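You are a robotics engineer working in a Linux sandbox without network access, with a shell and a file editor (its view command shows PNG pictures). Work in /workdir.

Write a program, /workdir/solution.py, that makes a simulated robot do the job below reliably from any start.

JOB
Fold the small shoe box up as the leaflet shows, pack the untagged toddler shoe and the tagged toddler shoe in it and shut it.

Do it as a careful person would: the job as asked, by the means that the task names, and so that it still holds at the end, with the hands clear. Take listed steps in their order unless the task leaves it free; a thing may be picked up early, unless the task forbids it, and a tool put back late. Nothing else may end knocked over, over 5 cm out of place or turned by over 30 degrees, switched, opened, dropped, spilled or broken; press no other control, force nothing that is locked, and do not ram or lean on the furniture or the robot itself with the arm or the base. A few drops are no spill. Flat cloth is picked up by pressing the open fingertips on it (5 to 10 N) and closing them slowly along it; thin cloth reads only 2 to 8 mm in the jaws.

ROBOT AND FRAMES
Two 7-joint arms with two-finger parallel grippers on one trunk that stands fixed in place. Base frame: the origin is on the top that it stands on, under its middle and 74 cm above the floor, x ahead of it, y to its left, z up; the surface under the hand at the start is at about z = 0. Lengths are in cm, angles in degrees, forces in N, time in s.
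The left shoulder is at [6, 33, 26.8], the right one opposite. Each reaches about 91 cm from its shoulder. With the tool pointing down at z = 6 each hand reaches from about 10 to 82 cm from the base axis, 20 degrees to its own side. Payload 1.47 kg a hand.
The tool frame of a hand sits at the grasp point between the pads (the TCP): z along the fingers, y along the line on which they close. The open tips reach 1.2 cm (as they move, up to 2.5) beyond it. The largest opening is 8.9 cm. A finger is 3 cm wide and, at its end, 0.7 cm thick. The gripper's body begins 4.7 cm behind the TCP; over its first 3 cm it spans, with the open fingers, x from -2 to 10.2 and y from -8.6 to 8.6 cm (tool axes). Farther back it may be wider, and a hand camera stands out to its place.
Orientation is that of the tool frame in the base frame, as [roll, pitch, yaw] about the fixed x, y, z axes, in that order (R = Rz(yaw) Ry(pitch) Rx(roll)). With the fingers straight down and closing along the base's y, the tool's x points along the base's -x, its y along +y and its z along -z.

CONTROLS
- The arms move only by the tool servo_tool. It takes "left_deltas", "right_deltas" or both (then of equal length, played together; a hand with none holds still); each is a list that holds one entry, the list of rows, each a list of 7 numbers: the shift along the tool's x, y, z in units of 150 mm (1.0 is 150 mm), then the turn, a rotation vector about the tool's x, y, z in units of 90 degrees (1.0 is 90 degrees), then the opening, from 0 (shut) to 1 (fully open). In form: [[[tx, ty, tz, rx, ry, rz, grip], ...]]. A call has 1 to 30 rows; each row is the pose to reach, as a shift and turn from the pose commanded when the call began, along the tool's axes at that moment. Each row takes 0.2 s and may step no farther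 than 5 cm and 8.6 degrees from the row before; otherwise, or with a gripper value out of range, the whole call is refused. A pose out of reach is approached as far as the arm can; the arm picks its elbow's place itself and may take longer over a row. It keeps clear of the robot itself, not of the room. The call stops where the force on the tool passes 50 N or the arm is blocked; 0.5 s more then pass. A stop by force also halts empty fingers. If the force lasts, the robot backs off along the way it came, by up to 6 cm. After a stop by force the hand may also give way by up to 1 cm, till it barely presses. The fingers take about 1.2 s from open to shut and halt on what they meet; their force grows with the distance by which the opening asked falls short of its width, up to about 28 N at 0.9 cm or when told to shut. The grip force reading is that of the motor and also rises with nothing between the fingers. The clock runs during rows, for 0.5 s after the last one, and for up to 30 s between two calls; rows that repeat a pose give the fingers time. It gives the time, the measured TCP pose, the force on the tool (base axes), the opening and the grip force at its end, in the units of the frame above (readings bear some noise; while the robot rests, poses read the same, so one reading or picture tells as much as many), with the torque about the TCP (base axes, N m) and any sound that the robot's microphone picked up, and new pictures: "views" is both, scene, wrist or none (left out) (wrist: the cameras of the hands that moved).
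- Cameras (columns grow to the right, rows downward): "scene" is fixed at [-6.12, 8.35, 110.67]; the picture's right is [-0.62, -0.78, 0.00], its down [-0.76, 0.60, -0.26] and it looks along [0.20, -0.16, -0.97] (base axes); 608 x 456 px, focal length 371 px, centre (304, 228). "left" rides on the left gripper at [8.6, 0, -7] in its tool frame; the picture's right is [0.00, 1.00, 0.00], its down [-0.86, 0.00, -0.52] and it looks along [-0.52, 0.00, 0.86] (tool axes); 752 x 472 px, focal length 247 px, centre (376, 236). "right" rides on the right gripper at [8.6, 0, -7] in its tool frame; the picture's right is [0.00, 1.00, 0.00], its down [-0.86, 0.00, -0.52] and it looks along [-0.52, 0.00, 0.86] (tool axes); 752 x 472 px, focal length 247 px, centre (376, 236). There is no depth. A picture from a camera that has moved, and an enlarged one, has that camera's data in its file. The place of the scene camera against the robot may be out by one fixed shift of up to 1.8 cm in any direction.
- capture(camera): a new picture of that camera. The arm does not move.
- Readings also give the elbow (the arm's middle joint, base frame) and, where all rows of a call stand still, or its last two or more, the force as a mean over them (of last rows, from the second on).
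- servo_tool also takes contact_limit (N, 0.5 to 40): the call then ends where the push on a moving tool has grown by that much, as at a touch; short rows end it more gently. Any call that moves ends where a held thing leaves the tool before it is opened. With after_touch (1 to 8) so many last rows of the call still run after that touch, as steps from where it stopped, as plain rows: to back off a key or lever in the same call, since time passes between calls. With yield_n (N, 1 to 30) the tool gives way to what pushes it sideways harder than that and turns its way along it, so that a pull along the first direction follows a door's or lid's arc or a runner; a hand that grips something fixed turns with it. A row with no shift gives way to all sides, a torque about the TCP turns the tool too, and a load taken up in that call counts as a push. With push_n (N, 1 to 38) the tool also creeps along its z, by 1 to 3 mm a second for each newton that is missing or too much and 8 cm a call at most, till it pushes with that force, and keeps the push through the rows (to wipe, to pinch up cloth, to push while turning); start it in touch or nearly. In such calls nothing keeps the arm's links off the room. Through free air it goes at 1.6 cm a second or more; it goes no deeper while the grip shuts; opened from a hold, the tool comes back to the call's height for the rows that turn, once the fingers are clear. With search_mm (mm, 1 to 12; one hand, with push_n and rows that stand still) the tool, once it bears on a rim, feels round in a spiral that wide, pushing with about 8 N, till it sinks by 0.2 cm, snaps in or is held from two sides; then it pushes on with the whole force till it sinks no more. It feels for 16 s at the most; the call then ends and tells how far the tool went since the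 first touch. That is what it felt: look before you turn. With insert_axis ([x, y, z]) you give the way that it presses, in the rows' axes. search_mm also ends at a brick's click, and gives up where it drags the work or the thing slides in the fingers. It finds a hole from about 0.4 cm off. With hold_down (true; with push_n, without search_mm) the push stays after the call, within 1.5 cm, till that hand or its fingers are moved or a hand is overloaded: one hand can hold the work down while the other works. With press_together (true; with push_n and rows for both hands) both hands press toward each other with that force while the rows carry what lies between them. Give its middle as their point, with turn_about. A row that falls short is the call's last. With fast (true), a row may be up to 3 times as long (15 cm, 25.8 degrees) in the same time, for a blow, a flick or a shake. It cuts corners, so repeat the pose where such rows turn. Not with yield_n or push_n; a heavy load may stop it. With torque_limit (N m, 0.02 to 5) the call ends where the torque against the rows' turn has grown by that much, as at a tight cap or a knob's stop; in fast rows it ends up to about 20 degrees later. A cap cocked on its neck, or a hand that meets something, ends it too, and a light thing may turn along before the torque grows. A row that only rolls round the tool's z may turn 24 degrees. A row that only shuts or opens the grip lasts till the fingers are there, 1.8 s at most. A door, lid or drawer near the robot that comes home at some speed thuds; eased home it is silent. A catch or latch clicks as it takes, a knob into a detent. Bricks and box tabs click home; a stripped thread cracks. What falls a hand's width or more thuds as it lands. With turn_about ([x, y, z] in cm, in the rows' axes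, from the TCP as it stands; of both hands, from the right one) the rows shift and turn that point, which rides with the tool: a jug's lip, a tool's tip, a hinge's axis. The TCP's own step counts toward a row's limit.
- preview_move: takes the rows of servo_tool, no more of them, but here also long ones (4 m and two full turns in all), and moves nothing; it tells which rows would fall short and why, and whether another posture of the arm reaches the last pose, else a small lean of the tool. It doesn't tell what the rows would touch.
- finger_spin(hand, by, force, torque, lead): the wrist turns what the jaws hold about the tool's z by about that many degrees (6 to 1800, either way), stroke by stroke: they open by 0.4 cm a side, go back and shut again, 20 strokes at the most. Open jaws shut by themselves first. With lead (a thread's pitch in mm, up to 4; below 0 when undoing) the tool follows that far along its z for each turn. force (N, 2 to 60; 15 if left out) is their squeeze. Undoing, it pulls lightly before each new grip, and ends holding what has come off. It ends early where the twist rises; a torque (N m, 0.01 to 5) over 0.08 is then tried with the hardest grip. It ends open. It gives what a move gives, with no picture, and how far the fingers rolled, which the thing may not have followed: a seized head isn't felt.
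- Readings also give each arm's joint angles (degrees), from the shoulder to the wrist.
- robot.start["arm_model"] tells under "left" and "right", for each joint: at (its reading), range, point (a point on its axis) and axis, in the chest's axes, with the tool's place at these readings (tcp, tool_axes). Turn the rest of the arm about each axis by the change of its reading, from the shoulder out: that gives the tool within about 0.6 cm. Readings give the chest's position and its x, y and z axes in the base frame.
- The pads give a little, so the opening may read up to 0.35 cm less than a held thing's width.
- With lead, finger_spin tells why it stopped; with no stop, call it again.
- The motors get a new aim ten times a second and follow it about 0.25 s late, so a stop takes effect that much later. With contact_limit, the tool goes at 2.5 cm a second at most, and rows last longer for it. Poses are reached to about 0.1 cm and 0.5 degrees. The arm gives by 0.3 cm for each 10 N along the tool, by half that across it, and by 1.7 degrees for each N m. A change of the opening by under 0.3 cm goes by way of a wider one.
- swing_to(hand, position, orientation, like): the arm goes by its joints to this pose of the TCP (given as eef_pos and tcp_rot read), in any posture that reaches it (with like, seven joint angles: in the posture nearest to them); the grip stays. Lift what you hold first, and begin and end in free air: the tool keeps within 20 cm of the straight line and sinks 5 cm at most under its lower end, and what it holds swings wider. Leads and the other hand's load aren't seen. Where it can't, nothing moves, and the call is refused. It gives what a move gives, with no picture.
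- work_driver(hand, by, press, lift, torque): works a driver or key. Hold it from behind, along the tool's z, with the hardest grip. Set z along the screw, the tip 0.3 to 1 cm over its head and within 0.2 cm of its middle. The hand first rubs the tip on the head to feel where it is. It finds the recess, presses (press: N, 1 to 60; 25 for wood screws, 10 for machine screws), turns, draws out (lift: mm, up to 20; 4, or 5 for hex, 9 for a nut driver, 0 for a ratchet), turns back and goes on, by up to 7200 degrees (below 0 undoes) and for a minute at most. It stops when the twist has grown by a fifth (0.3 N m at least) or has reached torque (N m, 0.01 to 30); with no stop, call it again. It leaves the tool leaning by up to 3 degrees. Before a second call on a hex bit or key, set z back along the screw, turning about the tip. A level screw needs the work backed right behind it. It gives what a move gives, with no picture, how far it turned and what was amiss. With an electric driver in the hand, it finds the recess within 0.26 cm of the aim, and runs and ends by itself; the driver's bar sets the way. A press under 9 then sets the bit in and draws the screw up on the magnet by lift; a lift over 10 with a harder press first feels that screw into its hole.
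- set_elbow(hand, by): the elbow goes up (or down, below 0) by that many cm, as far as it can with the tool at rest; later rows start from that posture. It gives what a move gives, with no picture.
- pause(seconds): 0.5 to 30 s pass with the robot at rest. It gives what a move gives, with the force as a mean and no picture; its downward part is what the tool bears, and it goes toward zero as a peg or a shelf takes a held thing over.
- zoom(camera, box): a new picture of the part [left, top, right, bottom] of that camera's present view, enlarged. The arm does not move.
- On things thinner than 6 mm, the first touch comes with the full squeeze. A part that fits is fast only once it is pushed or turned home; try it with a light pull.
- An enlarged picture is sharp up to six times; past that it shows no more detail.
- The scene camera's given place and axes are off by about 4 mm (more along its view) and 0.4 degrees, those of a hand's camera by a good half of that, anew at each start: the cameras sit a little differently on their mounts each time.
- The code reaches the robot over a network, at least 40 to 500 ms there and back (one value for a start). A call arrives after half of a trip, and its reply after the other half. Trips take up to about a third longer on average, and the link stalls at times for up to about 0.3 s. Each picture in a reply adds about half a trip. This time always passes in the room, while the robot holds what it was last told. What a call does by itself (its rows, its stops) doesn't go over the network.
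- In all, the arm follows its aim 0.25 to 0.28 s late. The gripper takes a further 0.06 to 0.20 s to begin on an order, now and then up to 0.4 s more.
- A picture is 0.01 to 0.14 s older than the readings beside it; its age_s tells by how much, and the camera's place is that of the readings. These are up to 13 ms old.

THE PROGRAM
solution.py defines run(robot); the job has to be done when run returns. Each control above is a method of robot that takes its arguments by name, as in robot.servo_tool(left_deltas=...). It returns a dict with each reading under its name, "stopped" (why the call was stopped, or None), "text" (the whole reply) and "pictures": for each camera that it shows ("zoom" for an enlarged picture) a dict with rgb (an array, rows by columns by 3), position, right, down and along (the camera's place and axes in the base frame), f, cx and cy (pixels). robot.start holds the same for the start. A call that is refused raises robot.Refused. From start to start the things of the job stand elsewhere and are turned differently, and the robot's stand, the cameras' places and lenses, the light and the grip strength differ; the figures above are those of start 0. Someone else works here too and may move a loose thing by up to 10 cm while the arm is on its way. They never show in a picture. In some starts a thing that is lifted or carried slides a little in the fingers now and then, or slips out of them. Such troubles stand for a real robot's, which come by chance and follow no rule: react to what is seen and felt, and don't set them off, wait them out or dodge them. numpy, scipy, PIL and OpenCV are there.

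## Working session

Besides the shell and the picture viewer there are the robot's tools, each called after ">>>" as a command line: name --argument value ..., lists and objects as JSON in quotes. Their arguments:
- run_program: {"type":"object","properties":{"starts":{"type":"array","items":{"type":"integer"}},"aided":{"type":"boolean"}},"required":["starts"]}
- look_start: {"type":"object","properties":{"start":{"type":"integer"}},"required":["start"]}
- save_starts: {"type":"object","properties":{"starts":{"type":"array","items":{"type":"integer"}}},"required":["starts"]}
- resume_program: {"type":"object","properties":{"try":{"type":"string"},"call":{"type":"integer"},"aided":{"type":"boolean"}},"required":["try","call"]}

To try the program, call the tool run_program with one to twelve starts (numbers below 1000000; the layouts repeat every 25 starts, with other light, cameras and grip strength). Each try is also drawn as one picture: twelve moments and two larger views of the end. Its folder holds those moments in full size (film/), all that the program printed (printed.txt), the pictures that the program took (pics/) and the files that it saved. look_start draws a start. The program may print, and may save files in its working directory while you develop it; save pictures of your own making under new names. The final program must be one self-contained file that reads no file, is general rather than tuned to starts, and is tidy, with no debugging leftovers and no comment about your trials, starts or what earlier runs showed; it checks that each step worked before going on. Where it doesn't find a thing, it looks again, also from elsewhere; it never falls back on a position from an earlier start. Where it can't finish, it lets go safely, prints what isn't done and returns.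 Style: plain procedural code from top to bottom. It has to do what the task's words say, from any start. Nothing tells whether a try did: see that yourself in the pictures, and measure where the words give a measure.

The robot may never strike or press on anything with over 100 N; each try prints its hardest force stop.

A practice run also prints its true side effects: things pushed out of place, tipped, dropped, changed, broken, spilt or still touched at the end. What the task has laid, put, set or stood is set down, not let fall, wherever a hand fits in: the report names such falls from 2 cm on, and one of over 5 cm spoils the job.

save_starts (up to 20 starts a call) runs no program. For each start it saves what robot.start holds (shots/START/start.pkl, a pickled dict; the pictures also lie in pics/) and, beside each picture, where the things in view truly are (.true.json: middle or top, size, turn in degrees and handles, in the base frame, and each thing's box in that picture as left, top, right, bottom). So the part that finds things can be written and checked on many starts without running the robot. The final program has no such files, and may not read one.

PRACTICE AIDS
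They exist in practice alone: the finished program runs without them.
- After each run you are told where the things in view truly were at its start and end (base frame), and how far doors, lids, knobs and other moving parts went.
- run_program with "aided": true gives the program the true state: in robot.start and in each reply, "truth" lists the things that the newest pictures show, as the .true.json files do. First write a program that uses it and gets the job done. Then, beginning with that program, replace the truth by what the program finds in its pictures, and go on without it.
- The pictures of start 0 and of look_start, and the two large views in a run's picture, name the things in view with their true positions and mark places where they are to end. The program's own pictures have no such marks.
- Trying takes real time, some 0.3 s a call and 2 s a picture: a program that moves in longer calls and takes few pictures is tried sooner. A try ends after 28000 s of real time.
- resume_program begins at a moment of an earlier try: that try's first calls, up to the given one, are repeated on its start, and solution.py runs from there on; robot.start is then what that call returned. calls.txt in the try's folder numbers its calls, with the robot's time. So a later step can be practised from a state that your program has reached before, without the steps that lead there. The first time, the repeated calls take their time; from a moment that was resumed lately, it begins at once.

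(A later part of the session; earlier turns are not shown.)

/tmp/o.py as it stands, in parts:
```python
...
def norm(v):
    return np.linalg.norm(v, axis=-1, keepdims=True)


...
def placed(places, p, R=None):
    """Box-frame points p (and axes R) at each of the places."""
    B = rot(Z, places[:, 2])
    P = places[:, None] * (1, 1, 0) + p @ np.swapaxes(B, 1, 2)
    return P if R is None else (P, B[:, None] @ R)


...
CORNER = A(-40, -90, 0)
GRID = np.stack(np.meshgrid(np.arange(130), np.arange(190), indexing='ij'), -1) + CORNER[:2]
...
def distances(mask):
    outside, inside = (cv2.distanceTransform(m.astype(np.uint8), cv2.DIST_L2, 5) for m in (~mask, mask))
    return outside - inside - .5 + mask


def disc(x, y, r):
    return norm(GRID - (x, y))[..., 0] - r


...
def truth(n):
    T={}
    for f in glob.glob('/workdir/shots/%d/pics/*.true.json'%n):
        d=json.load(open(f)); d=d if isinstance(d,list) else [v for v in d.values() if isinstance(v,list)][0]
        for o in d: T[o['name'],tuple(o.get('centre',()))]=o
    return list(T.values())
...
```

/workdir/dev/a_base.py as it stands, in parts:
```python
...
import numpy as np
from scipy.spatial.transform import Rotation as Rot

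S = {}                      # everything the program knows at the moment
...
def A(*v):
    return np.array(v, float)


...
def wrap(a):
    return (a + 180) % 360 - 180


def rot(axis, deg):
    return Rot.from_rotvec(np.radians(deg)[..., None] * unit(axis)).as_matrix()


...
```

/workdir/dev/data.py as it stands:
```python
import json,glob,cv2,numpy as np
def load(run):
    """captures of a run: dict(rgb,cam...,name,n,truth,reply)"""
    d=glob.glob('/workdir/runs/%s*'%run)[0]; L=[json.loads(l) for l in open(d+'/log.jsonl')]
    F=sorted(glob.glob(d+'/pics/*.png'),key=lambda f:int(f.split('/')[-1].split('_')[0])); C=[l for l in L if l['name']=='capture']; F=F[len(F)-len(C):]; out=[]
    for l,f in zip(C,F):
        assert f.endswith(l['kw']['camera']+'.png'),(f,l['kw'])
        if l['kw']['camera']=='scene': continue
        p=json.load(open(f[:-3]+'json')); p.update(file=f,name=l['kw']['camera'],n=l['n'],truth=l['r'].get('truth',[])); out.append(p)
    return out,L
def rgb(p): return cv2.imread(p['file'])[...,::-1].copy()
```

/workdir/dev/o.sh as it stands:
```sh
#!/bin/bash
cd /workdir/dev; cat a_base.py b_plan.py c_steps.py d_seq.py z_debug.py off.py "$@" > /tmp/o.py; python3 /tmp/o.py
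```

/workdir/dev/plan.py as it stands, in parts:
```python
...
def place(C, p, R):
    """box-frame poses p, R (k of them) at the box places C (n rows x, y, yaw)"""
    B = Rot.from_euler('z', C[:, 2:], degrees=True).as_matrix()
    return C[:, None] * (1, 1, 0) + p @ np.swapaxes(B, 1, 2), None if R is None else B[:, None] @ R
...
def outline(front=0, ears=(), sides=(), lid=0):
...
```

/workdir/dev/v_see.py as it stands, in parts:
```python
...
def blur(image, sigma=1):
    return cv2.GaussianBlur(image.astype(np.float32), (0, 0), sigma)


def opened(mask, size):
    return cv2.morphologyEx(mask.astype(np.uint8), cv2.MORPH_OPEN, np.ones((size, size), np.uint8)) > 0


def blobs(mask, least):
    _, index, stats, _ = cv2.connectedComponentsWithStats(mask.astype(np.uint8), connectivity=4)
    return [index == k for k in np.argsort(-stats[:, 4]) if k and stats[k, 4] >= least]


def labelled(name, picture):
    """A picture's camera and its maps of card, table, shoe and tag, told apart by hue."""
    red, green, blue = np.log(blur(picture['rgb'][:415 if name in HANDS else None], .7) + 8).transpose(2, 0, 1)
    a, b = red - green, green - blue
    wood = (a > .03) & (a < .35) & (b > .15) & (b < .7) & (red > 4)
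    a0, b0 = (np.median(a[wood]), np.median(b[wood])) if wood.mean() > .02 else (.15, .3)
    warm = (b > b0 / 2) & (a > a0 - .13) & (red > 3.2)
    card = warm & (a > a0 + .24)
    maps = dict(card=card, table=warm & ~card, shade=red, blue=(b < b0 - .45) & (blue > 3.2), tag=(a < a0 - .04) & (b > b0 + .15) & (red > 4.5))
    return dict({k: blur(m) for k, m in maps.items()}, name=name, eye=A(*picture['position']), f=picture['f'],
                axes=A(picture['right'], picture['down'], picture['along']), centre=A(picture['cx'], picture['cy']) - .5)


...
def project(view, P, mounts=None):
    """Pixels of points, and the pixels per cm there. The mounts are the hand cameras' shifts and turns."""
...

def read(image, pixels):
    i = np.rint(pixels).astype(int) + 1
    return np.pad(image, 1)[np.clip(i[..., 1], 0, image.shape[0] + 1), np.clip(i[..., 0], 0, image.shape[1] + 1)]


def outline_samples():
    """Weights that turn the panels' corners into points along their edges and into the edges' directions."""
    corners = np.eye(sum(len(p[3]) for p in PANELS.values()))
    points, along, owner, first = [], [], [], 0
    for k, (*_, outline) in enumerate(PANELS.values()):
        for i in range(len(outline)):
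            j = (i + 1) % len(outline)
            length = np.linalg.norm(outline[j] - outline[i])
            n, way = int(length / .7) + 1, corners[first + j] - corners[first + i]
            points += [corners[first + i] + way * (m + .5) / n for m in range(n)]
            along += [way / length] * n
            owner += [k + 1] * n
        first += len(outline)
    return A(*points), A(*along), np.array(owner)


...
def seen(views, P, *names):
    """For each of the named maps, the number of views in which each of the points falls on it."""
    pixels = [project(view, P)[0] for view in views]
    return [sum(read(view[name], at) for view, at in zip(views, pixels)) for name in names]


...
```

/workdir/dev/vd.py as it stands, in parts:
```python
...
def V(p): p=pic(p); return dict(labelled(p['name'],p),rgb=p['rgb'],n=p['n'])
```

View /workdir/m.png

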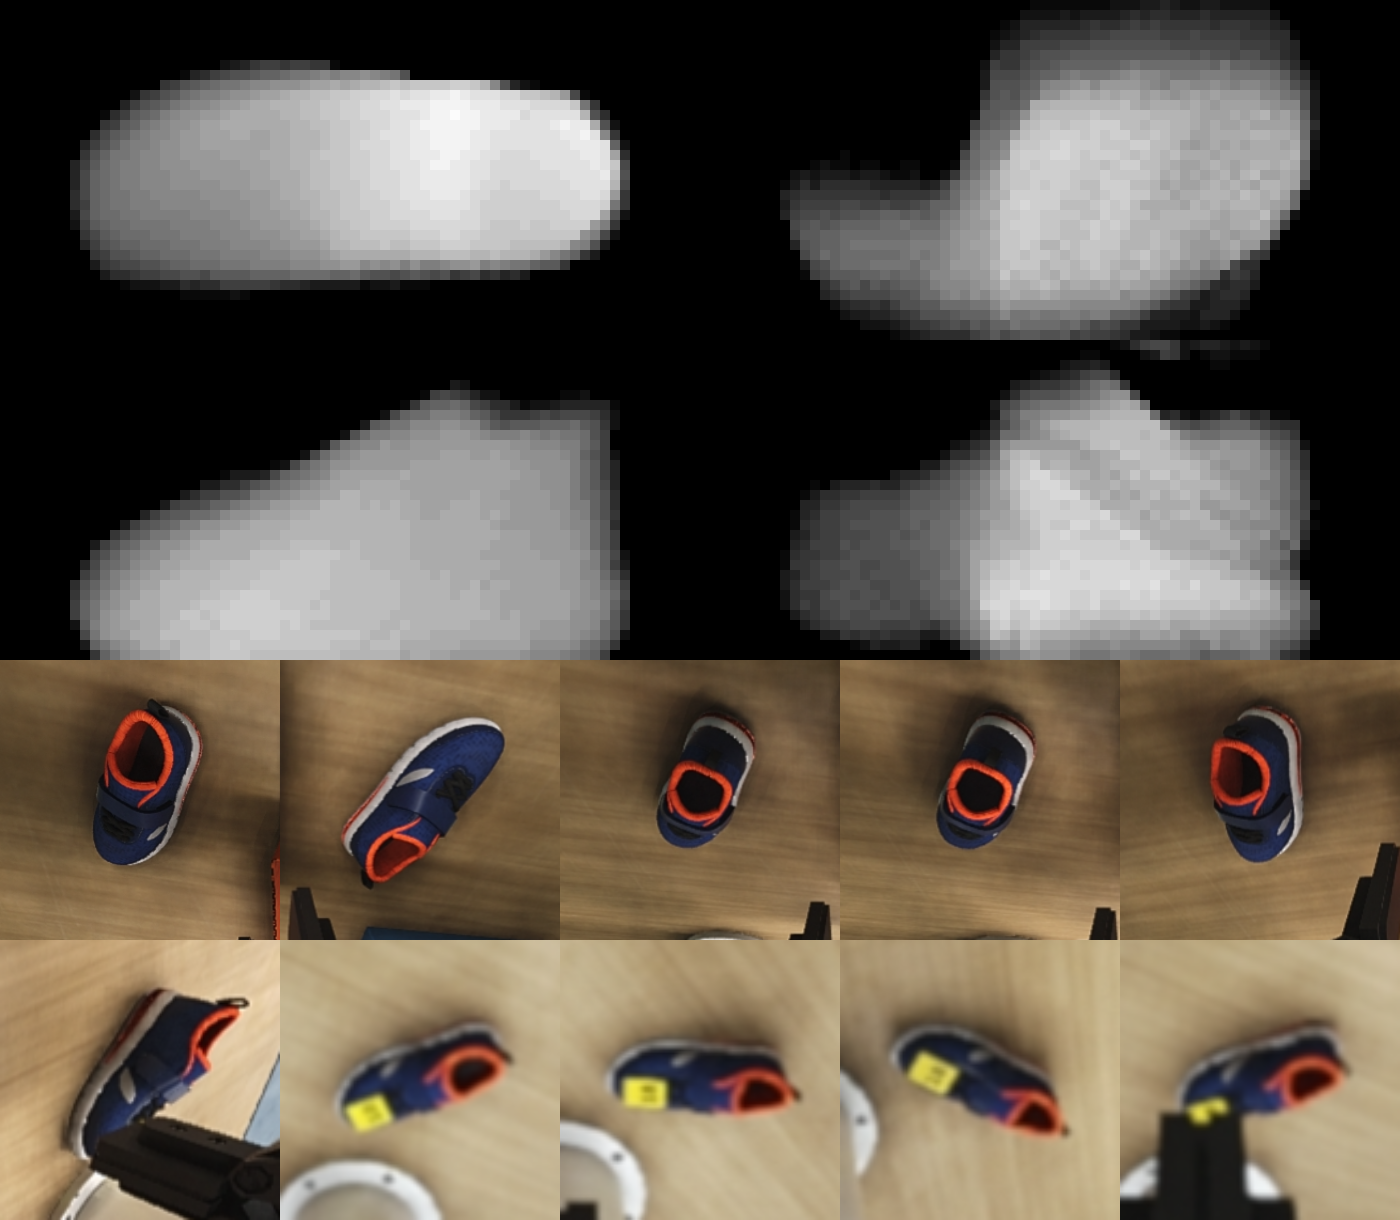

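```bash
cd /workdir/dev; python3 - <<'E'
import json,glob
for r in ('048','050','051','053','055'):
    last={}
    for l in map(json.loads,open(glob.glob('/workdir/runs/%s_*/log.jsonl'%r)[0])):
        for o in l['r'].get('truth',[]) or []:
            if 'toddler' in o['name'] or 'leaflet' in o['name']:
                v=(o['centre'],o['yaw'])
                if o['name'] not in last or max(abs(a-b) for a,b in zip(v[0],last[o['name']][0]))>.5: print(r,l['n'],o['name'],v); last[o['name']]=v
E
```

```text
048 1 untagged toddler shoe ([35.4, 30.7, 2.6], 63.0)
048 1 tagged toddler shoe ([19.4, -31.1, 2.6], 52.0)
048 18 box leaflet ([48.7, -33.7, 13.3], -96.0)
050 1 untagged toddler shoe ([35.4, 30.7, 2.6], 63.0)
050 1 tagged toddler shoe ([19.4, -31.1, 2.6], 52.0)
050 18 box leaflet ([48.7, -33.7, 13.3], -96.0)
050 354 untagged toddler shoe ([35.5, 30.5, 20.6], 63.0)
050 357 untagged toddler shoe ([42.8, 22.1, 29.2], 28.0)
050 358 untagged toddler shoe ([45.7, 16.0, 17.3], -5.0)
050 359 untagged toddler shoe ([47.0, 6.5, 19.9], -43.0)
050 360 untagged toddler shoe ([43.2, 9.6, 12.0], -43.0)
050 361 untagged toddler shoe ([42.2, 10.2, 7.9], -43.0)
050 362 untagged toddler shoe ([40.7, 11.1, 8.0], -43.0)
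050 366 untagged toddler shoe ([40.1, 11.6, 2.8], -44.0)
050 386 tagged toddler shoe ([19.4, -30.9, 20.5], 52.0)
050 389 tagged toddler shoe ([16.1, -22.7, 22.0], 45.0)
050 390 tagged toddler shoe ([45.0, -13.4, 62.5], -46.0)
050 391 tagged toddler shoe ([42.3, 5.9, 19.1], -63.0)
050 392 tagged toddler shoe ([40.1, 10.2, 11.1], -64.0)
050 393 tagged toddler shoe ([39.8, 10.9, 8.2], -64.0)
050 394 untagged toddler shoe ([39.3, 12.9, 2.7], -52.0)
050 394 tagged toddler shoe ([40.0, 12.2, 7.8], -63.0)
050 398 tagged toddler shoe ([41.6, 12.2, 6.6], -69.0)
050 414 untagged toddler shoe ([40.7, 9.8, 2.8], -49.0)
050 414 tagged toddler shoe ([42.8, 9.5, 6.6], -66.0)
050 417 untagged toddler shoe ([41.7, 6.8, 2.8], -50.0)
050 417 tagged toddler shoe ([43.8, 6.4, 6.6], -67.0)
050 426 tagged toddler shoe ([44.0, 6.2, 7.6], -60.0)
050 434 tagged toddler shoe ([44.1, 5.9, 6.9], -73.0)
051 1 untagged toddler shoe ([35.4, 30.7, 2.6], 63.0)
051 1 tagged toddler shoe ([19.4, -31.1, 2.6], 52.0)
051 18 box leaflet ([48.7, -33.7, 13.3], -96.0)
051 367 untagged toddler shoe ([35.2, 30.8, 20.1], 60.0)
051 370 untagged toddler shoe ([39.7, 21.4, 31.9], 89.0)
051 371 untagged toddler shoe ([41.0, 15.4, 19.2], 128.0)
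051 372 untagged toddler shoe ([40.3, 9.1, 19.0], 156.0)
051 373 untagged toddler shoe ([35.5, 10.9, 12.1], 156.0)
051 374 untagged toddler shoe ([33.3, 11.8, 5.6], 156.0)
051 375 untagged toddler shoe ([30.3, 12.9, 4.1], 156.0)
051 376 untagged toddler shoe ([30.1, 13.0, 3.3], 156.0)
051 397 tagged toddler shoe ([19.2, -31.2, 20.6], 52.0)
051 400 tagged toddler shoe ([24.7, -4.5, 36.3], 51.0)
051 401 tagged toddler shoe ([32.6, -18.3, 45.6], 36.0)
051 402 tagged toddler shoe ([40.4, 9.2, 19.0], -21.0)
051 403 tagged toddler shoe ([35.9, 10.9, 12.2], -21.0)
051 404 tagged toddler shoe ([34.7, 11.4, 8.5], -21.0)
051 405 tagged toddler shoe ([34.6, 11.4, 3.7], -21.0)
051 406 tagged toddler shoe ([34.6, 11.5, 2.9], -21.0)
051 452 untagged toddler shoe ([32.6, 14.8, 3.7], 155.0)
051 452 tagged toddler shoe ([36.7, 13.5, 5.9], -16.0)
051 454 untagged toddler shoe ([33.9, 14.5, 2.4], -94.0)
051 454 tagged toddler shoe ([33.5, 15.1, 6.0], 153.0)
051 472 untagged toddler shoe ([34.8, 14.2, 2.9], 179.0)
051 472 tagged toddler shoe ([36.4, 14.4, 6.9], -1.0)
051 480 tagged toddler shoe ([35.3, 14.7, 6.5], 78.0)
051 484 untagged toddler shoe ([32.0, 15.9, 3.3], -180.0)
051 484 tagged toddler shoe ([34.5, 16.2, 6.7], 2.0)
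051 488 untagged toddler shoe ([30.4, 16.1, 2.4], -89.0)
051 488 tagged toddler shoe ([29.9, 16.8, 6.0], 160.0)
053 1 untagged toddler shoe ([35.4, 30.7, 2.6], 63.0)
053 1 tagged toddler shoe ([19.4, -31.1, 2.6], 52.0)
053 6 box leaflet ([48.7, -33.7, 13.3], -96.0)
053 531 untagged toddler shoe ([35.3, 31.0, 20.6], 60.0)
053 534 untagged toddler shoe ([40.2, 21.5, 32.5], 89.0)
053 535 untagged toddler shoe ([42.2, 15.4, 19.4], 129.0)
053 536 untagged toddler shoe ([41.9, 8.9, 18.9], 157.0)
053 537 untagged toddler shoe ([37.4, 10.6, 11.9], 157.0)
053 538 untagged toddler shoe ([35.1, 11.5, 5.5], 157.0)
053 539 untagged toddler shoe ([31.9, 12.6, 3.8], 157.0)
053 540 untagged toddler shoe ([31.9, 12.6, 3.2], 157.0)
053 546 untagged toddler shoe ([31.3, 12.9, 2.8], 156.0)
053 562 tagged toddler shoe ([19.4, -31.0, 20.7], 52.0)
053 565 tagged toddler shoe ([9.1, -17.0, 25.4], 75.0)
053 566 tagged toddler shoe ([31.7, -10.9, 65.7], 5.0)
053 567 tagged toddler shoe ([42.2, 9.0, 19.1], -20.0)
053 568 tagged toddler shoe ([37.5, 10.7, 12.2], -20.0)
053 569 tagged toddler shoe ([36.3, 11.1, 8.6], -20.0)
053 570 tagged toddler shoe ([36.3, 11.2, 3.8], -20.0)
053 571 tagged toddler shoe ([36.2, 11.1, 3.0], -20.0)
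053 612 untagged toddler shoe ([40.6, 6.2, 2.8], 158.0)
053 612 tagged toddler shoe ([45.0, 4.6, 2.8], -23.0)
053 638 untagged toddler shoe ([39.7, 6.7, 3.3], 159.0)
053 638 tagged toddler shoe ([43.8, 5.2, 4.5], -22.0)
053 646 tagged toddler shoe ([44.2, 5.4, 3.1], -19.0)
053 654 untagged toddler shoe ([39.0, 7.0, 3.2], 162.0)
053 654 tagged toddler shoe ([43.2, 5.7, 4.3], -20.0)
053 660 untagged toddler shoe ([38.4, 7.2, 3.3], 162.0)
053 660 tagged toddler shoe ([42.5, 5.9, 4.8], -20.0)
053 675 tagged toddler shoe ([43.0, 5.7, 4.0], -20.0)
053 676 untagged toddler shoe ([39.0, 6.9, 2.8], 159.0)
053 676 tagged toddler shoe ([43.2, 5.4, 2.8], -22.0)
055 1 untagged toddler shoe ([35.4, 30.7, 2.6], 63.0)
055 1 tagged toddler shoe ([19.4, -31.1, 2.6], 52.0)
055 21 box leaflet ([48.7, -33.7, 13.3], -96.0)
055 121 untagged toddler shoe ([35.4, 30.7, 20.3], 63.0)
055 124 untagged toddler shoe ([40.4, 21.3, 32.4], 91.0)
055 125 untagged toddler shoe ([42.5, 15.4, 19.4], 131.0)
055 126 untagged toddler shoe ([42.3, 9.1, 18.9], 159.0)
055 127 untagged toddler shoe ([37.9, 10.7, 12.0], 160.0)
055 128 untagged toddler shoe ([35.5, 11.6, 5.4], 160.0)
055 129 untagged toddler shoe ([32.4, 12.8, 3.8], 159.0)
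055 130 untagged toddler shoe ([32.4, 12.8, 3.2], 159.0)
055 152 tagged toddler shoe ([19.2, -31.3, 20.5], 51.0)
055 155 tagged toddler shoe ([25.3, -4.4, 36.4], 51.0)
055 156 tagged toddler shoe ([33.6, -18.7, 46.0], 35.0)
055 157 tagged toddler shoe ([42.4, 9.2, 18.8], -21.0)
055 158 tagged toddler shoe ([37.8, 10.9, 12.0], -21.0)
055 159 tagged toddler shoe ([36.8, 11.3, 8.3], -21.0)
055 160 untagged toddler shoe ([31.7, 13.1, 2.8], 147.0)
055 160 tagged toddler shoe ([36.5, 11.3, 3.5], -21.0)
055 161 tagged toddler shoe ([36.6, 11.3, 2.8], -21.0)
055 194 untagged toddler shoe ([31.6, 13.0, 4.1], 148.0)
055 195 untagged toddler shoe ([31.2, 10.7, 4.0], -161.0)
055 195 tagged toddler shoe ([35.6, 13.4, 3.2], 33.0)
055 196 untagged toddler shoe ([31.6, 10.6, 2.8], -158.0)
055 215 tagged toddler shoe ([36.2, 13.8, 2.8], 35.0)
055 250 tagged toddler shoe ([37.0, 14.3, 2.8], 36.0)
```

```bash
cd /workdir/dev; python3 - <<'E'
s=open('v_see.py').read()
s=s.replace("""    warm = (b > b0 / 2) & (a > a0 - .13) & (red > 3.2)
""","""    warm = (b > b0 * .45) & (a > a0 - .13) & (red > 3.2) & ((a > a0 - .03) | (b < b0 + .15))
""")
s=s.replace("""blue=(b < b0 - .45) & (blue > 3.2), tag=(a < a0 - .04) & (b > b0 + .15) & (red > 4.5))""","""blue=(a + b < a0 + b0 - .65) & (blue > 3.2))""")
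s+='''

HALF_SHOE = A((-5.7, .4, 1), (-4.9, 1.6, .3), (-2.5, 2.3, .3), (4, 1.9, .1), (5.5, .9, .3), (5.4, 1, 1.4), (4, 1.9, 1.4), (-2.5, 2.3, 1.4),
              (-5.1, 1, 2.2), (1.8, 1.1, 5), (4.2, 1.4, 4.6), (5.3, .4, 4.8))


def shoe_points(place, roll=0):
    """The hull of a shoe that stands (or lies on its side, by roll), its heel toward the place's first axis."""
    P = np.r_[HALF_SHOE, HALF_SHOE * (1, -1, 1)] @ rot(X, roll).T
    return placed(place[None], P - (0, P[:, 1].min() + P[:, 1].max(), 0) * Y / 2 - P[:, 2].min() * Z)[0]


def inside(view, P, *images):
    """Sums of images over the outline of a convex body, and its area, all in square cm."""
    pixels, scale = project(view, P)
    low, high = np.clip([pixels.min(0), pixels.max(0) + 2], 0, view['card'].shape[::-1]).astype(int)
    if (high <= low).any() or scale.max() > 60:
        return np.zeros(len(images) + 1)
    mask = np.zeros((high - low)[::-1], np.uint8)
    cv2.fillConvexPoly(mask, cv2.convexHull(np.int32((pixels - low) * 16)), 1, shift=4)
    return A(*[(m[low[1]:high[1], low[0]:high[0]] * mask).sum() for m in images], mask.sum()) / scale.mean() ** 2


def fit_shoe(views, xy):
    """The place and roll of a shoe near xy, and how well it fills its outline."""
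    gains = [.3 + .7 * v['blue'] - 1.3 * v['table'] - .6 * v['card'] for v in views]

    def loss(place, roll):
        P = shoe_points(place, roll)
        collar = seen(views, P[[9, 10, 21, 22]] * .9 + P.mean(0) * .1, 'card')[0].sum()
        return -sum(inside(v, P, g)[0] for v, g in zip(views, gains)) * (.93 if roll else 1) - .4 * collar
    starts = sorted((loss(A(*xy, yaw), roll), yaw, roll) for yaw in range(0, 360, 20) for roll in (0, 95, -95))
    fits = [(minimize(loss, A(*xy, yaw), (roll,), 'Nelder-Mead', options=dict(
        initial_simplex=A(*xy, yaw) + np.r_[np.zeros((1, 3)), np.diag((1.5, 1.5, 12))], xatol=.1, fatol=.1, maxfev=90)), roll)
        for _, yaw, roll in starts[:4] + [s for s in starts[4:] if not s[2]][:2]]
    best, roll = min(fits, key=lambda f: f[0].fun)
    P = shoe_points(best.x, roll)
    blue, area = sum(inside(v, P, v['blue']) for v in views)
    more, wider = sum(inside(v, P * 1.5 - P.mean(0) / 2, v['blue']) for v in views)
    toe = seen(views, P[[8, 20]].mean(0) * .7 + P[[9, 21]].mean(0) * .3, 'blue')[0]
    return dict(place=best.x, roll=roll, blue=blue / (area + 1), around=(more - blue) / (wider - area + 1), toe=toe, area=area)


def find_shoes(views):
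    blue, table, card = seen(views, np.dstack([GRID, GRID[..., 0] * 0 + 2.5]), 'blue', 'table', 'card')
    found = [m for m in blobs(blur(blue - table - card / 2, 1.3) > .15, 8) if m.sum() < 130]
    shoes = [fit_shoe(views, GRID[m].mean(0)) for m in found]
    return shoes
'''
open('v_see.py','w').write(s)
s=open('a_base.py').read()
s=s.replace("from scipy.spatial","from scipy.optimize import minimize\nfrom scipy.spatial"); open('a_base.py','w').write(s)
E
cat > t17.py <<'E'
for r in '056_start0 056_start1 056_start3 056_start5 056_start6 056_start8'.split():
    C,L=load(r); views=[V(p) for p in C]; S['mounts']=np.zeros(12); T={o['name']:A(*o['centre'][:2],o['yaw']-90) for p in C for o in p['truth'] if 'toddler' in o['name']}
    for vs in (views,views[:1],views[1:2]):
        t=time.time(); sh=find_shoes(vs); print(r,len(vs),'%.1fs'%(time.time()-t))
        for s in sh:
            k=min(T,key=lambda k:np.hypot(*(T[k]-s['place'])[:2])); d=s['place']-T[k]; d[2]=wrap(d[2]); print('    ',k[:5],d,s['roll'],A(s['blue'],s['around'],s['toe'],s['area']))
E
time ./o.sh v_see.py vd.py t17.py
```

```text
056_start0 4 1.5s
     untag [-0.27 -0.   -2.65] 0 [  0.4   -0.     2.71 230.28]
     tagge [-0.09 -0.31  3.76] 0 [  0.26  -0.     0.13 206.64]
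056_start0 1 0.8s
     untag [41.67 16.88 41.61] 0 [ 0.93  0.3   1.   48.23]
     untag [-0.7  -0.43 -3.65] 0 [ 0.29 -0.    0.98 42.81]
     tagge [-0.63 -1.11  7.57] 0 [ 0.23 -0.    0.   54.87]
056_start0 1 0.5s
     untag [   0.07    0.19 -174.33] 0 [ 0.5  -0.    0.   36.18]
     tagge [ 0.15 -0.41  4.21] 0 [ 0.36 -0.    0.   58.64]
056_start1 6 3.2s
     untag [-28.92 -34.14 102.38] 0 [  0.16   0.07   1.21 214.99]
     untag [-0.21 -0.12  0.05] 0 [  0.48  -0.     4.99 326.56]
     tagge [  -0.15   -0.47 -176.46] 0 [  0.45   0.     1.95 287.26]
056_start1 1 0.8s
     untag [25.05 13.05 46.66] 0 [ 0.93  0.32  1.   48.26]
     untag [-0.   -0.07 -0.24] 0 [ 0.41 -0.    1.   46.5 ]
     tagge [   1.31   -0.94 -146.91] 0 [ 0.55  0.    0.   17.31]
056_start1 1 0.5s
     untag [-0.44 -0.21  0.3 ] 0 [ 0.52 -0.    1.   68.92]
     tagge [  -0.24   -0.45 -173.55] 0 [ 0.43  0.    0.   56.32]
056_start3 6 5.3s
     tagge [ -64.49   -1.82 -168.94] 0 [  0.06   0.03   0.   267.87]
     tagge [-21.24   9.42  32.7 ] 95 [  0.15   0.09   1.   228.04]
     tagge [  6.68 -41.77 -84.56] 0 [  0.83   0.71   4.   376.81]
     untag [-0.17  0.36 -2.9 ] 0 [  0.42  -0.     5.   308.78]
     tagge [-0.15 -0.24 -0.59] 0 [  0.27   0.     0.   308.48]
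056_start3 1 0.5s
     tagge [-25.12   2.37  70.45] 0 [ 0.47  0.01  0.98 66.46]
     untag [ 0.16  0.17 -1.63] 0 [ 0.35 -0.    1.   43.31]
056_start3 1 0.5s
     untag [-0.04  0.71 -2.51] 0 [ 0.47 -0.    1.   76.17]
     tagge [ 11.73 -63.58 -73.78] 0 [ 0.99  0.84  1.   95.35]
056_start5 6 6.7s
     tagge [-22.9  -75.26 112.62] 0 [  0.36   0.1    0.   172.46]
     untag [ -0.24   0.34 173.06] 0 [  0.54   0.01   0.69 258.36]
     tagge [  3.64 -40.86 136.63] 0 [  0.75   0.62   4.   381.36]
     tagge [-24.24  11.06  82.63] 0 [  0.12   0.07   0.   217.23]
     tagge [0.25 0.06 1.97] 0 [  0.31  -0.     0.   331.51]
     tagge [  3.34 -40.51 140.92] 0 [  0.75   0.61   4.   378.87]
056_start5 1 0.8s
     tagge [-27.64   4.23 -67.86] 0 [ 0.3   0.    0.21 66.87]
     tagge [  -0.4   -0.4 -169.8] 0 [ 0.41  0.    0.01 49.12]
     untag [ -0.34   0.3  179.36] 0 [ 0.51 -0.    0.02 39.96]
056_start5 1 0.6s
     tagge [  9.43 -63.45 150.47] 0 [ 0.99  0.87  1.   95.6 ]
     untag [-0.12 -0.23 -7.2 ] 0 [ 0.59 -0.    1.   40.01]
056_start6 6 5.2s
     tagge [-61.91   3.13 157.37] 0 [  0.1    0.04   0.   267.96]
     tagge [ -18.71   15.74 -175.5 ] 95 [  0.24   0.1    0.3  219.14]
     tagge [ -51.07   24.98 -127.88] 0 [  0.12   0.04   0.56 195.86]
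     untag [-0.4  -0.12  0.58] 0 [  0.4   -0.     3.87 280.98]
     tagge [-0.06  0.17  1.43] 0 [  0.25  -0.     0.   342.18]
056_start6 1 1.1s
     tagge [ -22.86    9.59 -149.99] 0 [ 0.38  0.01  0.43 66.46]
     tagge [ -0.12  -0.79 165.64] 0 [ 0.32  0.    0.   62.27]
     untag [-0.47  0.04  2.24] 0 [ 0.33 -0.    1.   58.48]
     tagge [ -4.23 -28.3   55.45] 0 [ 0.97  0.46  1.   85.55]
056_start6 1 0.2s
     tagge [0.3  0.58 1.25] 0 [ 0.28 -0.    0.   52.7 ]
056_start8 4 3.8s
     untag [-76.68  31.92 -42.19] 0 [  0.19   0.09   0.   225.46]
     untag [-31.39 -12.15  75.  ] 0 [  0.09   0.03   1.   159.3 ]
     untag [-71.94   2.04 141.25] 0 [  0.15   0.03   0.   207.12]
     untag [  -0.15   -0.14 -178.41] 0 [  0.48  -0.     0.85 201.14]
     tagge [-0.05 -0.21  0.48] 0 [  0.33  -0.     0.   253.73]
056_start8 1 1.0s
     untag [ 31.01  21.69 -14.6 ] 0 [ 0.94  0.33  1.   51.71]
     untag [-25.28 -20.62  34.59] 0 [ 0.3   0.    0.12 67.09]
     tagge [-0.48 -0.59  4.26] 0 [ 0.41 -0.    0.   82.29]
     untag [-0.42 -0.48 -2.82] 0 [ 0.34 -0.    1.   52.52]
056_start8 1 0.5s
     untag [  0.21  -0.01 177.31] 0 [ 0.54 -0.    0.   52.94]
     tagge [  -0.06   -0.02 -168.09] 0 [ 0.36 -0.    0.   63.55]
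real	0m35.040s
user	0m35.069s
sys	0m0.192s
```

```bash
cd /workdir/dev; python3 - <<'E'
s=open('v_see.py').read()
a=s.index('def read('); b=s.index('def outline_samples')
s=s[:a]+'''def read(image, pixels):
    i = np.rint(pixels).astype(int)
    k = np.clip(i, 0, np.subtract(image.shape[::-1], 1))
    return image[k[..., 1], k[..., 0]] * (i == k).all(-1)


'''+s[b:]
a=s.index('def inside(')
s=s[:a]+'''def inside(view, P, image):
    """The sum of an image over the outline of a convex body, in square cm."""
    pixels, scale = project(view, P)
    low, high = np.clip([pixels.min(0), pixels.max(0) + 2], 0, image.shape[::-1]).astype(int)
    if (high <= low).any() or scale.max() > 60:
        return 0.
    mask = np.zeros((high - low)[::-1], np.uint8)
    cv2.fillConvexPoly(mask, cv2.convexHull(np.int32((pixels - low) * 16)), 1, shift=4)
    return (image[low[1]:high[1], low[0]:high[0]] * mask).sum() / scale.mean() ** 2


def fit_shoe(views, xy):
    """The shoe near xy, or None: blue within its outline and not round it, orange at its collar."""
    def blue(P):
        return sum(inside(v, P, v['blue']) for v in views)
    views = [v for v in views if inside(v, shoe_points(A(*xy, 0)), v['blue']) > 2]
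    gains = [.3 + .7 * v['blue'] - 1.3 * v['table'] - .6 * v['card'] for v in views]

    def loss(place, roll):
        P = shoe_points(place, roll)
        return -sum(inside(v, P, g) + 1.2 * inside(v, P[COLLAR], v['card']) for v, g in zip(views, gains)) * (.9 if roll else 1)

    def refined(place, roll):
        simplex = place + np.r_[[0 * Z], np.diag((1.2, 1.2, 10))]
        best = minimize(loss, place, (roll,), 'Nelder-Mead', options=dict(initial_simplex=simplex, xatol=.1, fatol=.1, maxfev=80))
        return best.fun, tuple(best.x), roll
    if not views:
        return None
    place = A(*refined(min((A(*xy, yaw) for yaw in range(0, 360, 20)), key=lambda p: loss(p, 0)), 0)[1])
    starts = sorted(((place + (0, 0, yaw), roll) for yaw in (0, 180) for roll in (95, -95)), key=lambda s: loss(*s))
    _, place, roll = min(refined(*s) for s in [(place, 0), (place + 180 * Z, 0), starts[0]])
    P = shoe_points(A(*place), roll)
    shoe = dict(place=A(*place), roll=roll, blue=blue(P) / len(views), around=blue(P * 1.5 - P.mean(0) / 2) / len(views),
                tag=seen(views, P[[8, 20]].mean(0) * .7 + P[[9, 21]].mean(0) * .3, 'shade')[0] / len(views))
    return shoe


def find_shoes(views):
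    blue, table, card = seen(views, np.dstack([GRID, GRID[..., 0] * 0 + 2.5]), 'blue', 'table', 'card')
    found = blobs((blur(blue - table - card / 2, 1.3) > .15) & (GRID[..., 0] > 2) & S['open'], 8)
    return [fit_shoe(views, GRID[m].mean(0)) for m in found if m.sum() < 130]
'''
s=s.replace("(5.3, .4, 4.8))\n","(5.3, .4, 4.8))\nCOLLAR = [9, 10, 11, 21, 22, 23]\n")
open('v_see.py','w').write(s)
E
cat > t17.py <<'E'
S['open']=(GRID[...,0]<38)&(abs(GRID[...,1])<58)
for r in '056_start0 056_start1 056_start3 056_start5 056_start6 056_start8'.split():
    C,L=load(r); views=[V(p) for p in C]; S['mounts']=np.zeros(12); T={o['name']:A(*o['centre'][:2],o['yaw']-90) for p in C for o in p['truth'] if 'toddler' in o['name']}
    for vs in (views,views[:1],views[1:2]):
        t=time.time(); sh=find_shoes(vs); print(r,len(vs),'%.1fs'%(time.time()-t))
        for s in filter(None,sh):
            k=min(T,key=lambda k:np.hypot(*(T[k]-s['place'])[:2])); d=s['place']-T[k]; d[2]=wrap(d[2]); print('    ',k[:5],d,s['roll'],A(s['blue'],s['around']-s['blue'],s['tag']))
E
time ./o.sh v_see.py vd.py t17.py
```

```text
056_start0 4 0.9s
     untag [-0.16  0.04 -2.18] 0 [22.8  -0.06  2.94]
     tagge [ 0.04 -0.15  2.77] 0 [13.49  0.    5.02]
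056_start0 1 0.3s
     untag [-0.57 -0.34 -4.51] 0 [12.6  -0.05  4.08]
     tagge [-0.43 -0.73  7.42] 0 [12.59  0.02  5.04]
056_start0 1 0.3s
     untag [-0.17 -0.45 -3.69] 0 [19.03 -0.13  0.  ]
     tagge [ 0.22 -0.28  3.81] 0 [21.71 -0.08  5.31]
056_start1 6 1.1s
     untag [-0.15 -0.11 -1.32] 0 [26.42 -0.07  3.29]
     tagge [-0.11 -0.07  0.29] 0 [21.64 -0.04  4.47]
056_start1 1 0.3s
     untag [ 0.05 -0.1  -1.52] 0 [19.42 -0.11  3.99]
     tagge [   1.32   -0.96 -145.78] 0 [10.22  0.06  0.  ]
056_start1 1 0.2s
     untag [-0.29 -0.13 -0.81] 0 [36.24 -0.08  4.03]
     tagge [-0.15  0.18 -1.  ] 0 [24.41 -0.11  5.38]
056_start3 6 1.0s
     untag [-0.18  0.37 -3.09] 0 [26.03 -0.09  3.88]
     tagge [-0.13 -0.06 -0.45] 0 [13.83  0.04  5.31]
056_start3 1 0.1s
     untag [0.17 0.22 0.11] 0 [15.29 -0.13  3.92]
056_start3 1 0.1s
     untag [ 0.01  0.69 -5.43] 0 [36.07 -0.15  3.83]
056_start5 6 1.0s
     untag [ 0.14 -0.02 -0.8 ] 0 [28.23  0.24  3.59]
     tagge [0.21 0.06 1.52] 0 [17.38 -0.    5.27]
056_start5 1 0.3s
     tagge [0.07 0.31 0.57] 0 [20.88 -0.04  5.26]
     untag [-0.1   0.21  0.97] 0 [21.65 -0.07  3.96]
056_start5 1 0.2s
     untag [-0.05 -0.13 -8.91] 0 [24.32 -0.2   3.49]
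056_start6 6 1.5s
     untag [-0.28 -0.06 -2.99] 0 [27.9  -0.11  3.74]
     tagge [0.04 0.11 4.19] 0 [14.56 -0.03  5.43]
056_start6 1 0.4s
     tagge [-0.27  0.28  4.29] 0 [20.09 -0.11  5.43]
     untag [-0.41  0.1  -2.51] 0 [19.6  -0.08  3.85]
056_start6 1 0.2s
     tagge [0.29 0.55 1.47] 0 [15.15 -0.08  5.46]
056_start8 4 1.1s
     untag [ 0.09 -0.59 -0.46] 0 [24.07  0.    4.05]
     tagge [ 0.05 -0.08 -0.07] 0 [21.03 -0.14  5.4 ]
056_start8 1 0.4s
     tagge [-0.38 -0.23  1.16] 0 [33.91 -0.12  5.42]
     untag [-0.37 -0.33 -6.86] 0 [18.15 -0.04  4.08]
056_start8 1 0.4s
     untag [ 0.06 -0.01 -1.22] 0 [28.79 -0.16  3.87]
     tagge [ 0.11  0.37 -3.7 ] 0 [22.23 -0.28  5.24]
real	0m11.194s
user	0m11.240s
sys	0m0.208s
```

```bash
cd /workdir/dev; python3 - <<'E'
s=open('v_see.py').read()
a=s.index("    shoe = dict(place=A(*place)")
s=s[:a]+'''    toe = seen(views, P[[8, 20]].mean(0) * .7 + P[[9, 21]].mean(0) * .3, 'shade')[0] / len(views)
    within, wider = blue(P), blue(P * 1.5 - P.mean(0) / 2)
    if within > 6 * len(views) and wider < 1.15 * within:
        return dict(place=A(*place), roll=roll, tag=max(toe, seen(views[-1:], P[[8, 20]].mean(0) * .7 + P[[9, 21]].mean(0) * .3, 'shade')[0]))


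def find_shoes(views, where):
    """The shoes that show among the cells where."""
    blue, table = seen(views, np.dstack([GRID, np.full(where.shape, 2.5)]), 'blue', 'table')
    score, shoes = (blur(blue - table / 4, 1.5) - blur(blue, 6)) * where, []
    while score.max() > .08 and len(shoes) < 2:
        xy = GRID[score == score.max()][0]
        shoe = fit_shoe(views, xy)
        if shoe and all(norm(shoe['place'][:2] - s['place'][:2]) > 3.5 for s in shoes):
            shoes.append(shoe)
            score[footprint(shoe) < 2] = 0
        score[disc(*xy, 5) < 0] = 0
    return shoes


def footprint(shoe):
    d = (GRID - shoe['place'][:2]) @ rot(Z, shoe['place'][2])[:2, :2]
    return np.hypot(np.maximum(np.abs(d[..., 0]) - 3.7, 0), d[..., 1]) - 2.3


def map_room(views):
    """Find the walls at the table's edges, the shoes, and what else stands on the table."""
    for view in views:
        view['floor'] = np.float32(sum(blobs(opened(view['card'] + view['table'] > .8, 7), 15000), 0 * view['card']))
    floor, blue = seen(views, np.dstack([GRID, 0 * GRID[..., 0]]), 'floor', 'blue')
    x, y = GRID.transpose(2, 0, 1)
    free = (floor > 0) & (x > 8)
    wide = opened(free, 7)
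    S['far'], S['wall'], S['edge'] = x[wide].max(), y[wide].max(), y[wide].min()
    S['table'] = (x > 2) & (x < S['far']) & (y < S['wall']) & (y > S['edge'])
    shoes = find_shoes(views, S['table'])
    solid = ~free & (x > 18) & (y < S['wall'] - 1) & (x < S['far'] - 1)
    for shoe in shoes:
        solid &= footprint(shoe) > 3
    solid = np.maximum.accumulate(sum(blobs(solid, 60), 0 * x) > 0)
    tall = np.maximum.accumulate(opened(solid & (cv2.dilate(blue, np.ones((5, 5))) < .5) & (x < S['far'] - 6), 4))
    S['things'] = [(distances(solid), 16), (distances(tall), 27), (S['far'] + .5 - x, 200)]
    return shoes
'''
open('v_see.py','w').write(s)
E
cat > t14.py <<'E'
out=[]
for r in '056_start0 056_start1 056_start3 056_start5 056_start6 056_start8'.split():
    C,L=load(r); views=[V(p) for p in C]; S['mounts']=np.zeros(12); t=time.time(); sh=map_room(views)
    print(r,'%.1f'%(time.time()-t),S['far'],S['wall'],S['edge'],[(s['place'],s['tag']) for s in sh],[len(find_shoes([v],S['table'])) for v in views])
    H=sum((d<0)*k for (d,_),k in zip(S['things'],(80,80,60)))+sum((footprint(s)<0)*255 for s in sh)+(GRID[...,1]>S['wall'])*200
    im=cv2.resize(cv2.applyColorMap(np.uint8(np.clip(H,0,255)),cv2.COLORMAP_JET),None,fx=3,fy=3,interpolation=cv2.INTER_NEAREST)
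    T={(o['name'],tuple(o.get('centre',()))):o for o in truth(int(r.split('t')[-1]))+[o for p in C for o in p['truth']]}
    for o in T.values():
        if 'leaflet' in o['name'] or 'packed' in o['name'] or 'toddler' in o['name']:
            c=placed(A(*o['centre'][:2],o['yaw'])[None],A((1,1,0),(1,-1,0),(-1,-1,0),(-1,1,0))*A(*o['size'])/2)[0]; cv2.polylines(im,[np.int32(((c-CORNER)[:,1::-1]+.5)*3)],True,(255,255,255))
    out.append(im[90:345][::-1,::-1])
cv2.imwrite('/workdir/m.png',np.vstack([np.hstack(out[i:i+3]) for i in (0,3)]))
E
time ./o.sh v_see.py vd.py t14.py
```

```text
056_start0 2.5 64.0 48.0 -71.0 [(array([ 7.74, 19.06, 49.28]), np.float32(3.9249923)), (array([ 21.3 , -38.42,  55.  ]), np.float32(5.3683705))] [2, 2, 2, 2]
056_start1 2.9 63.0 57.0 -62.0 [(array([24.54, 33.2 , 46.83]), np.float32(3.788698)), (array([ 24.96, -42.81, 244.87]), np.float32(5.321754))] [2, 2, 2, 2, 2, 2]
056_start3 1.4 59.0 72.0 -47.0 [(array([ 28.74,  31.75, 347.97]), np.float32(3.8795927)), (array([18.77, -9.14, 80.48]), np.float32(5.310347))] [2, 2, 2, 1, 2, 2]
056_start5 1.5 59.0 73.0 -47.0 [(array([ 15.85,  46.45, 143.87]), np.float32(3.6464562)), (array([ 21.55, -10.27, 214.08]), np.float32(5.299098))] [2, 2, 2, 1, 2, 2]
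056_start6 1.4 59.0 78.0 -42.0 [(array([ 16.36, -16.15, 305.6 ]), np.float32(5.4138494)), (array([ 9.44, 52.7 , 59.79]), np.float32(3.736102))] [2, 1, 2, 0, 2, 2]
056_start8 0.8 63.0 47.0 -72.0 [(array([ 18.3 ,  13.66, 106.16]), np.float32(4.1155033)), (array([ 21.15, -37.79, 203.89]), np.float32(5.411727))] [2, 2, 2, 2]
real	0m39.354s
user	0m39.291s
sys	0m0.328s
```

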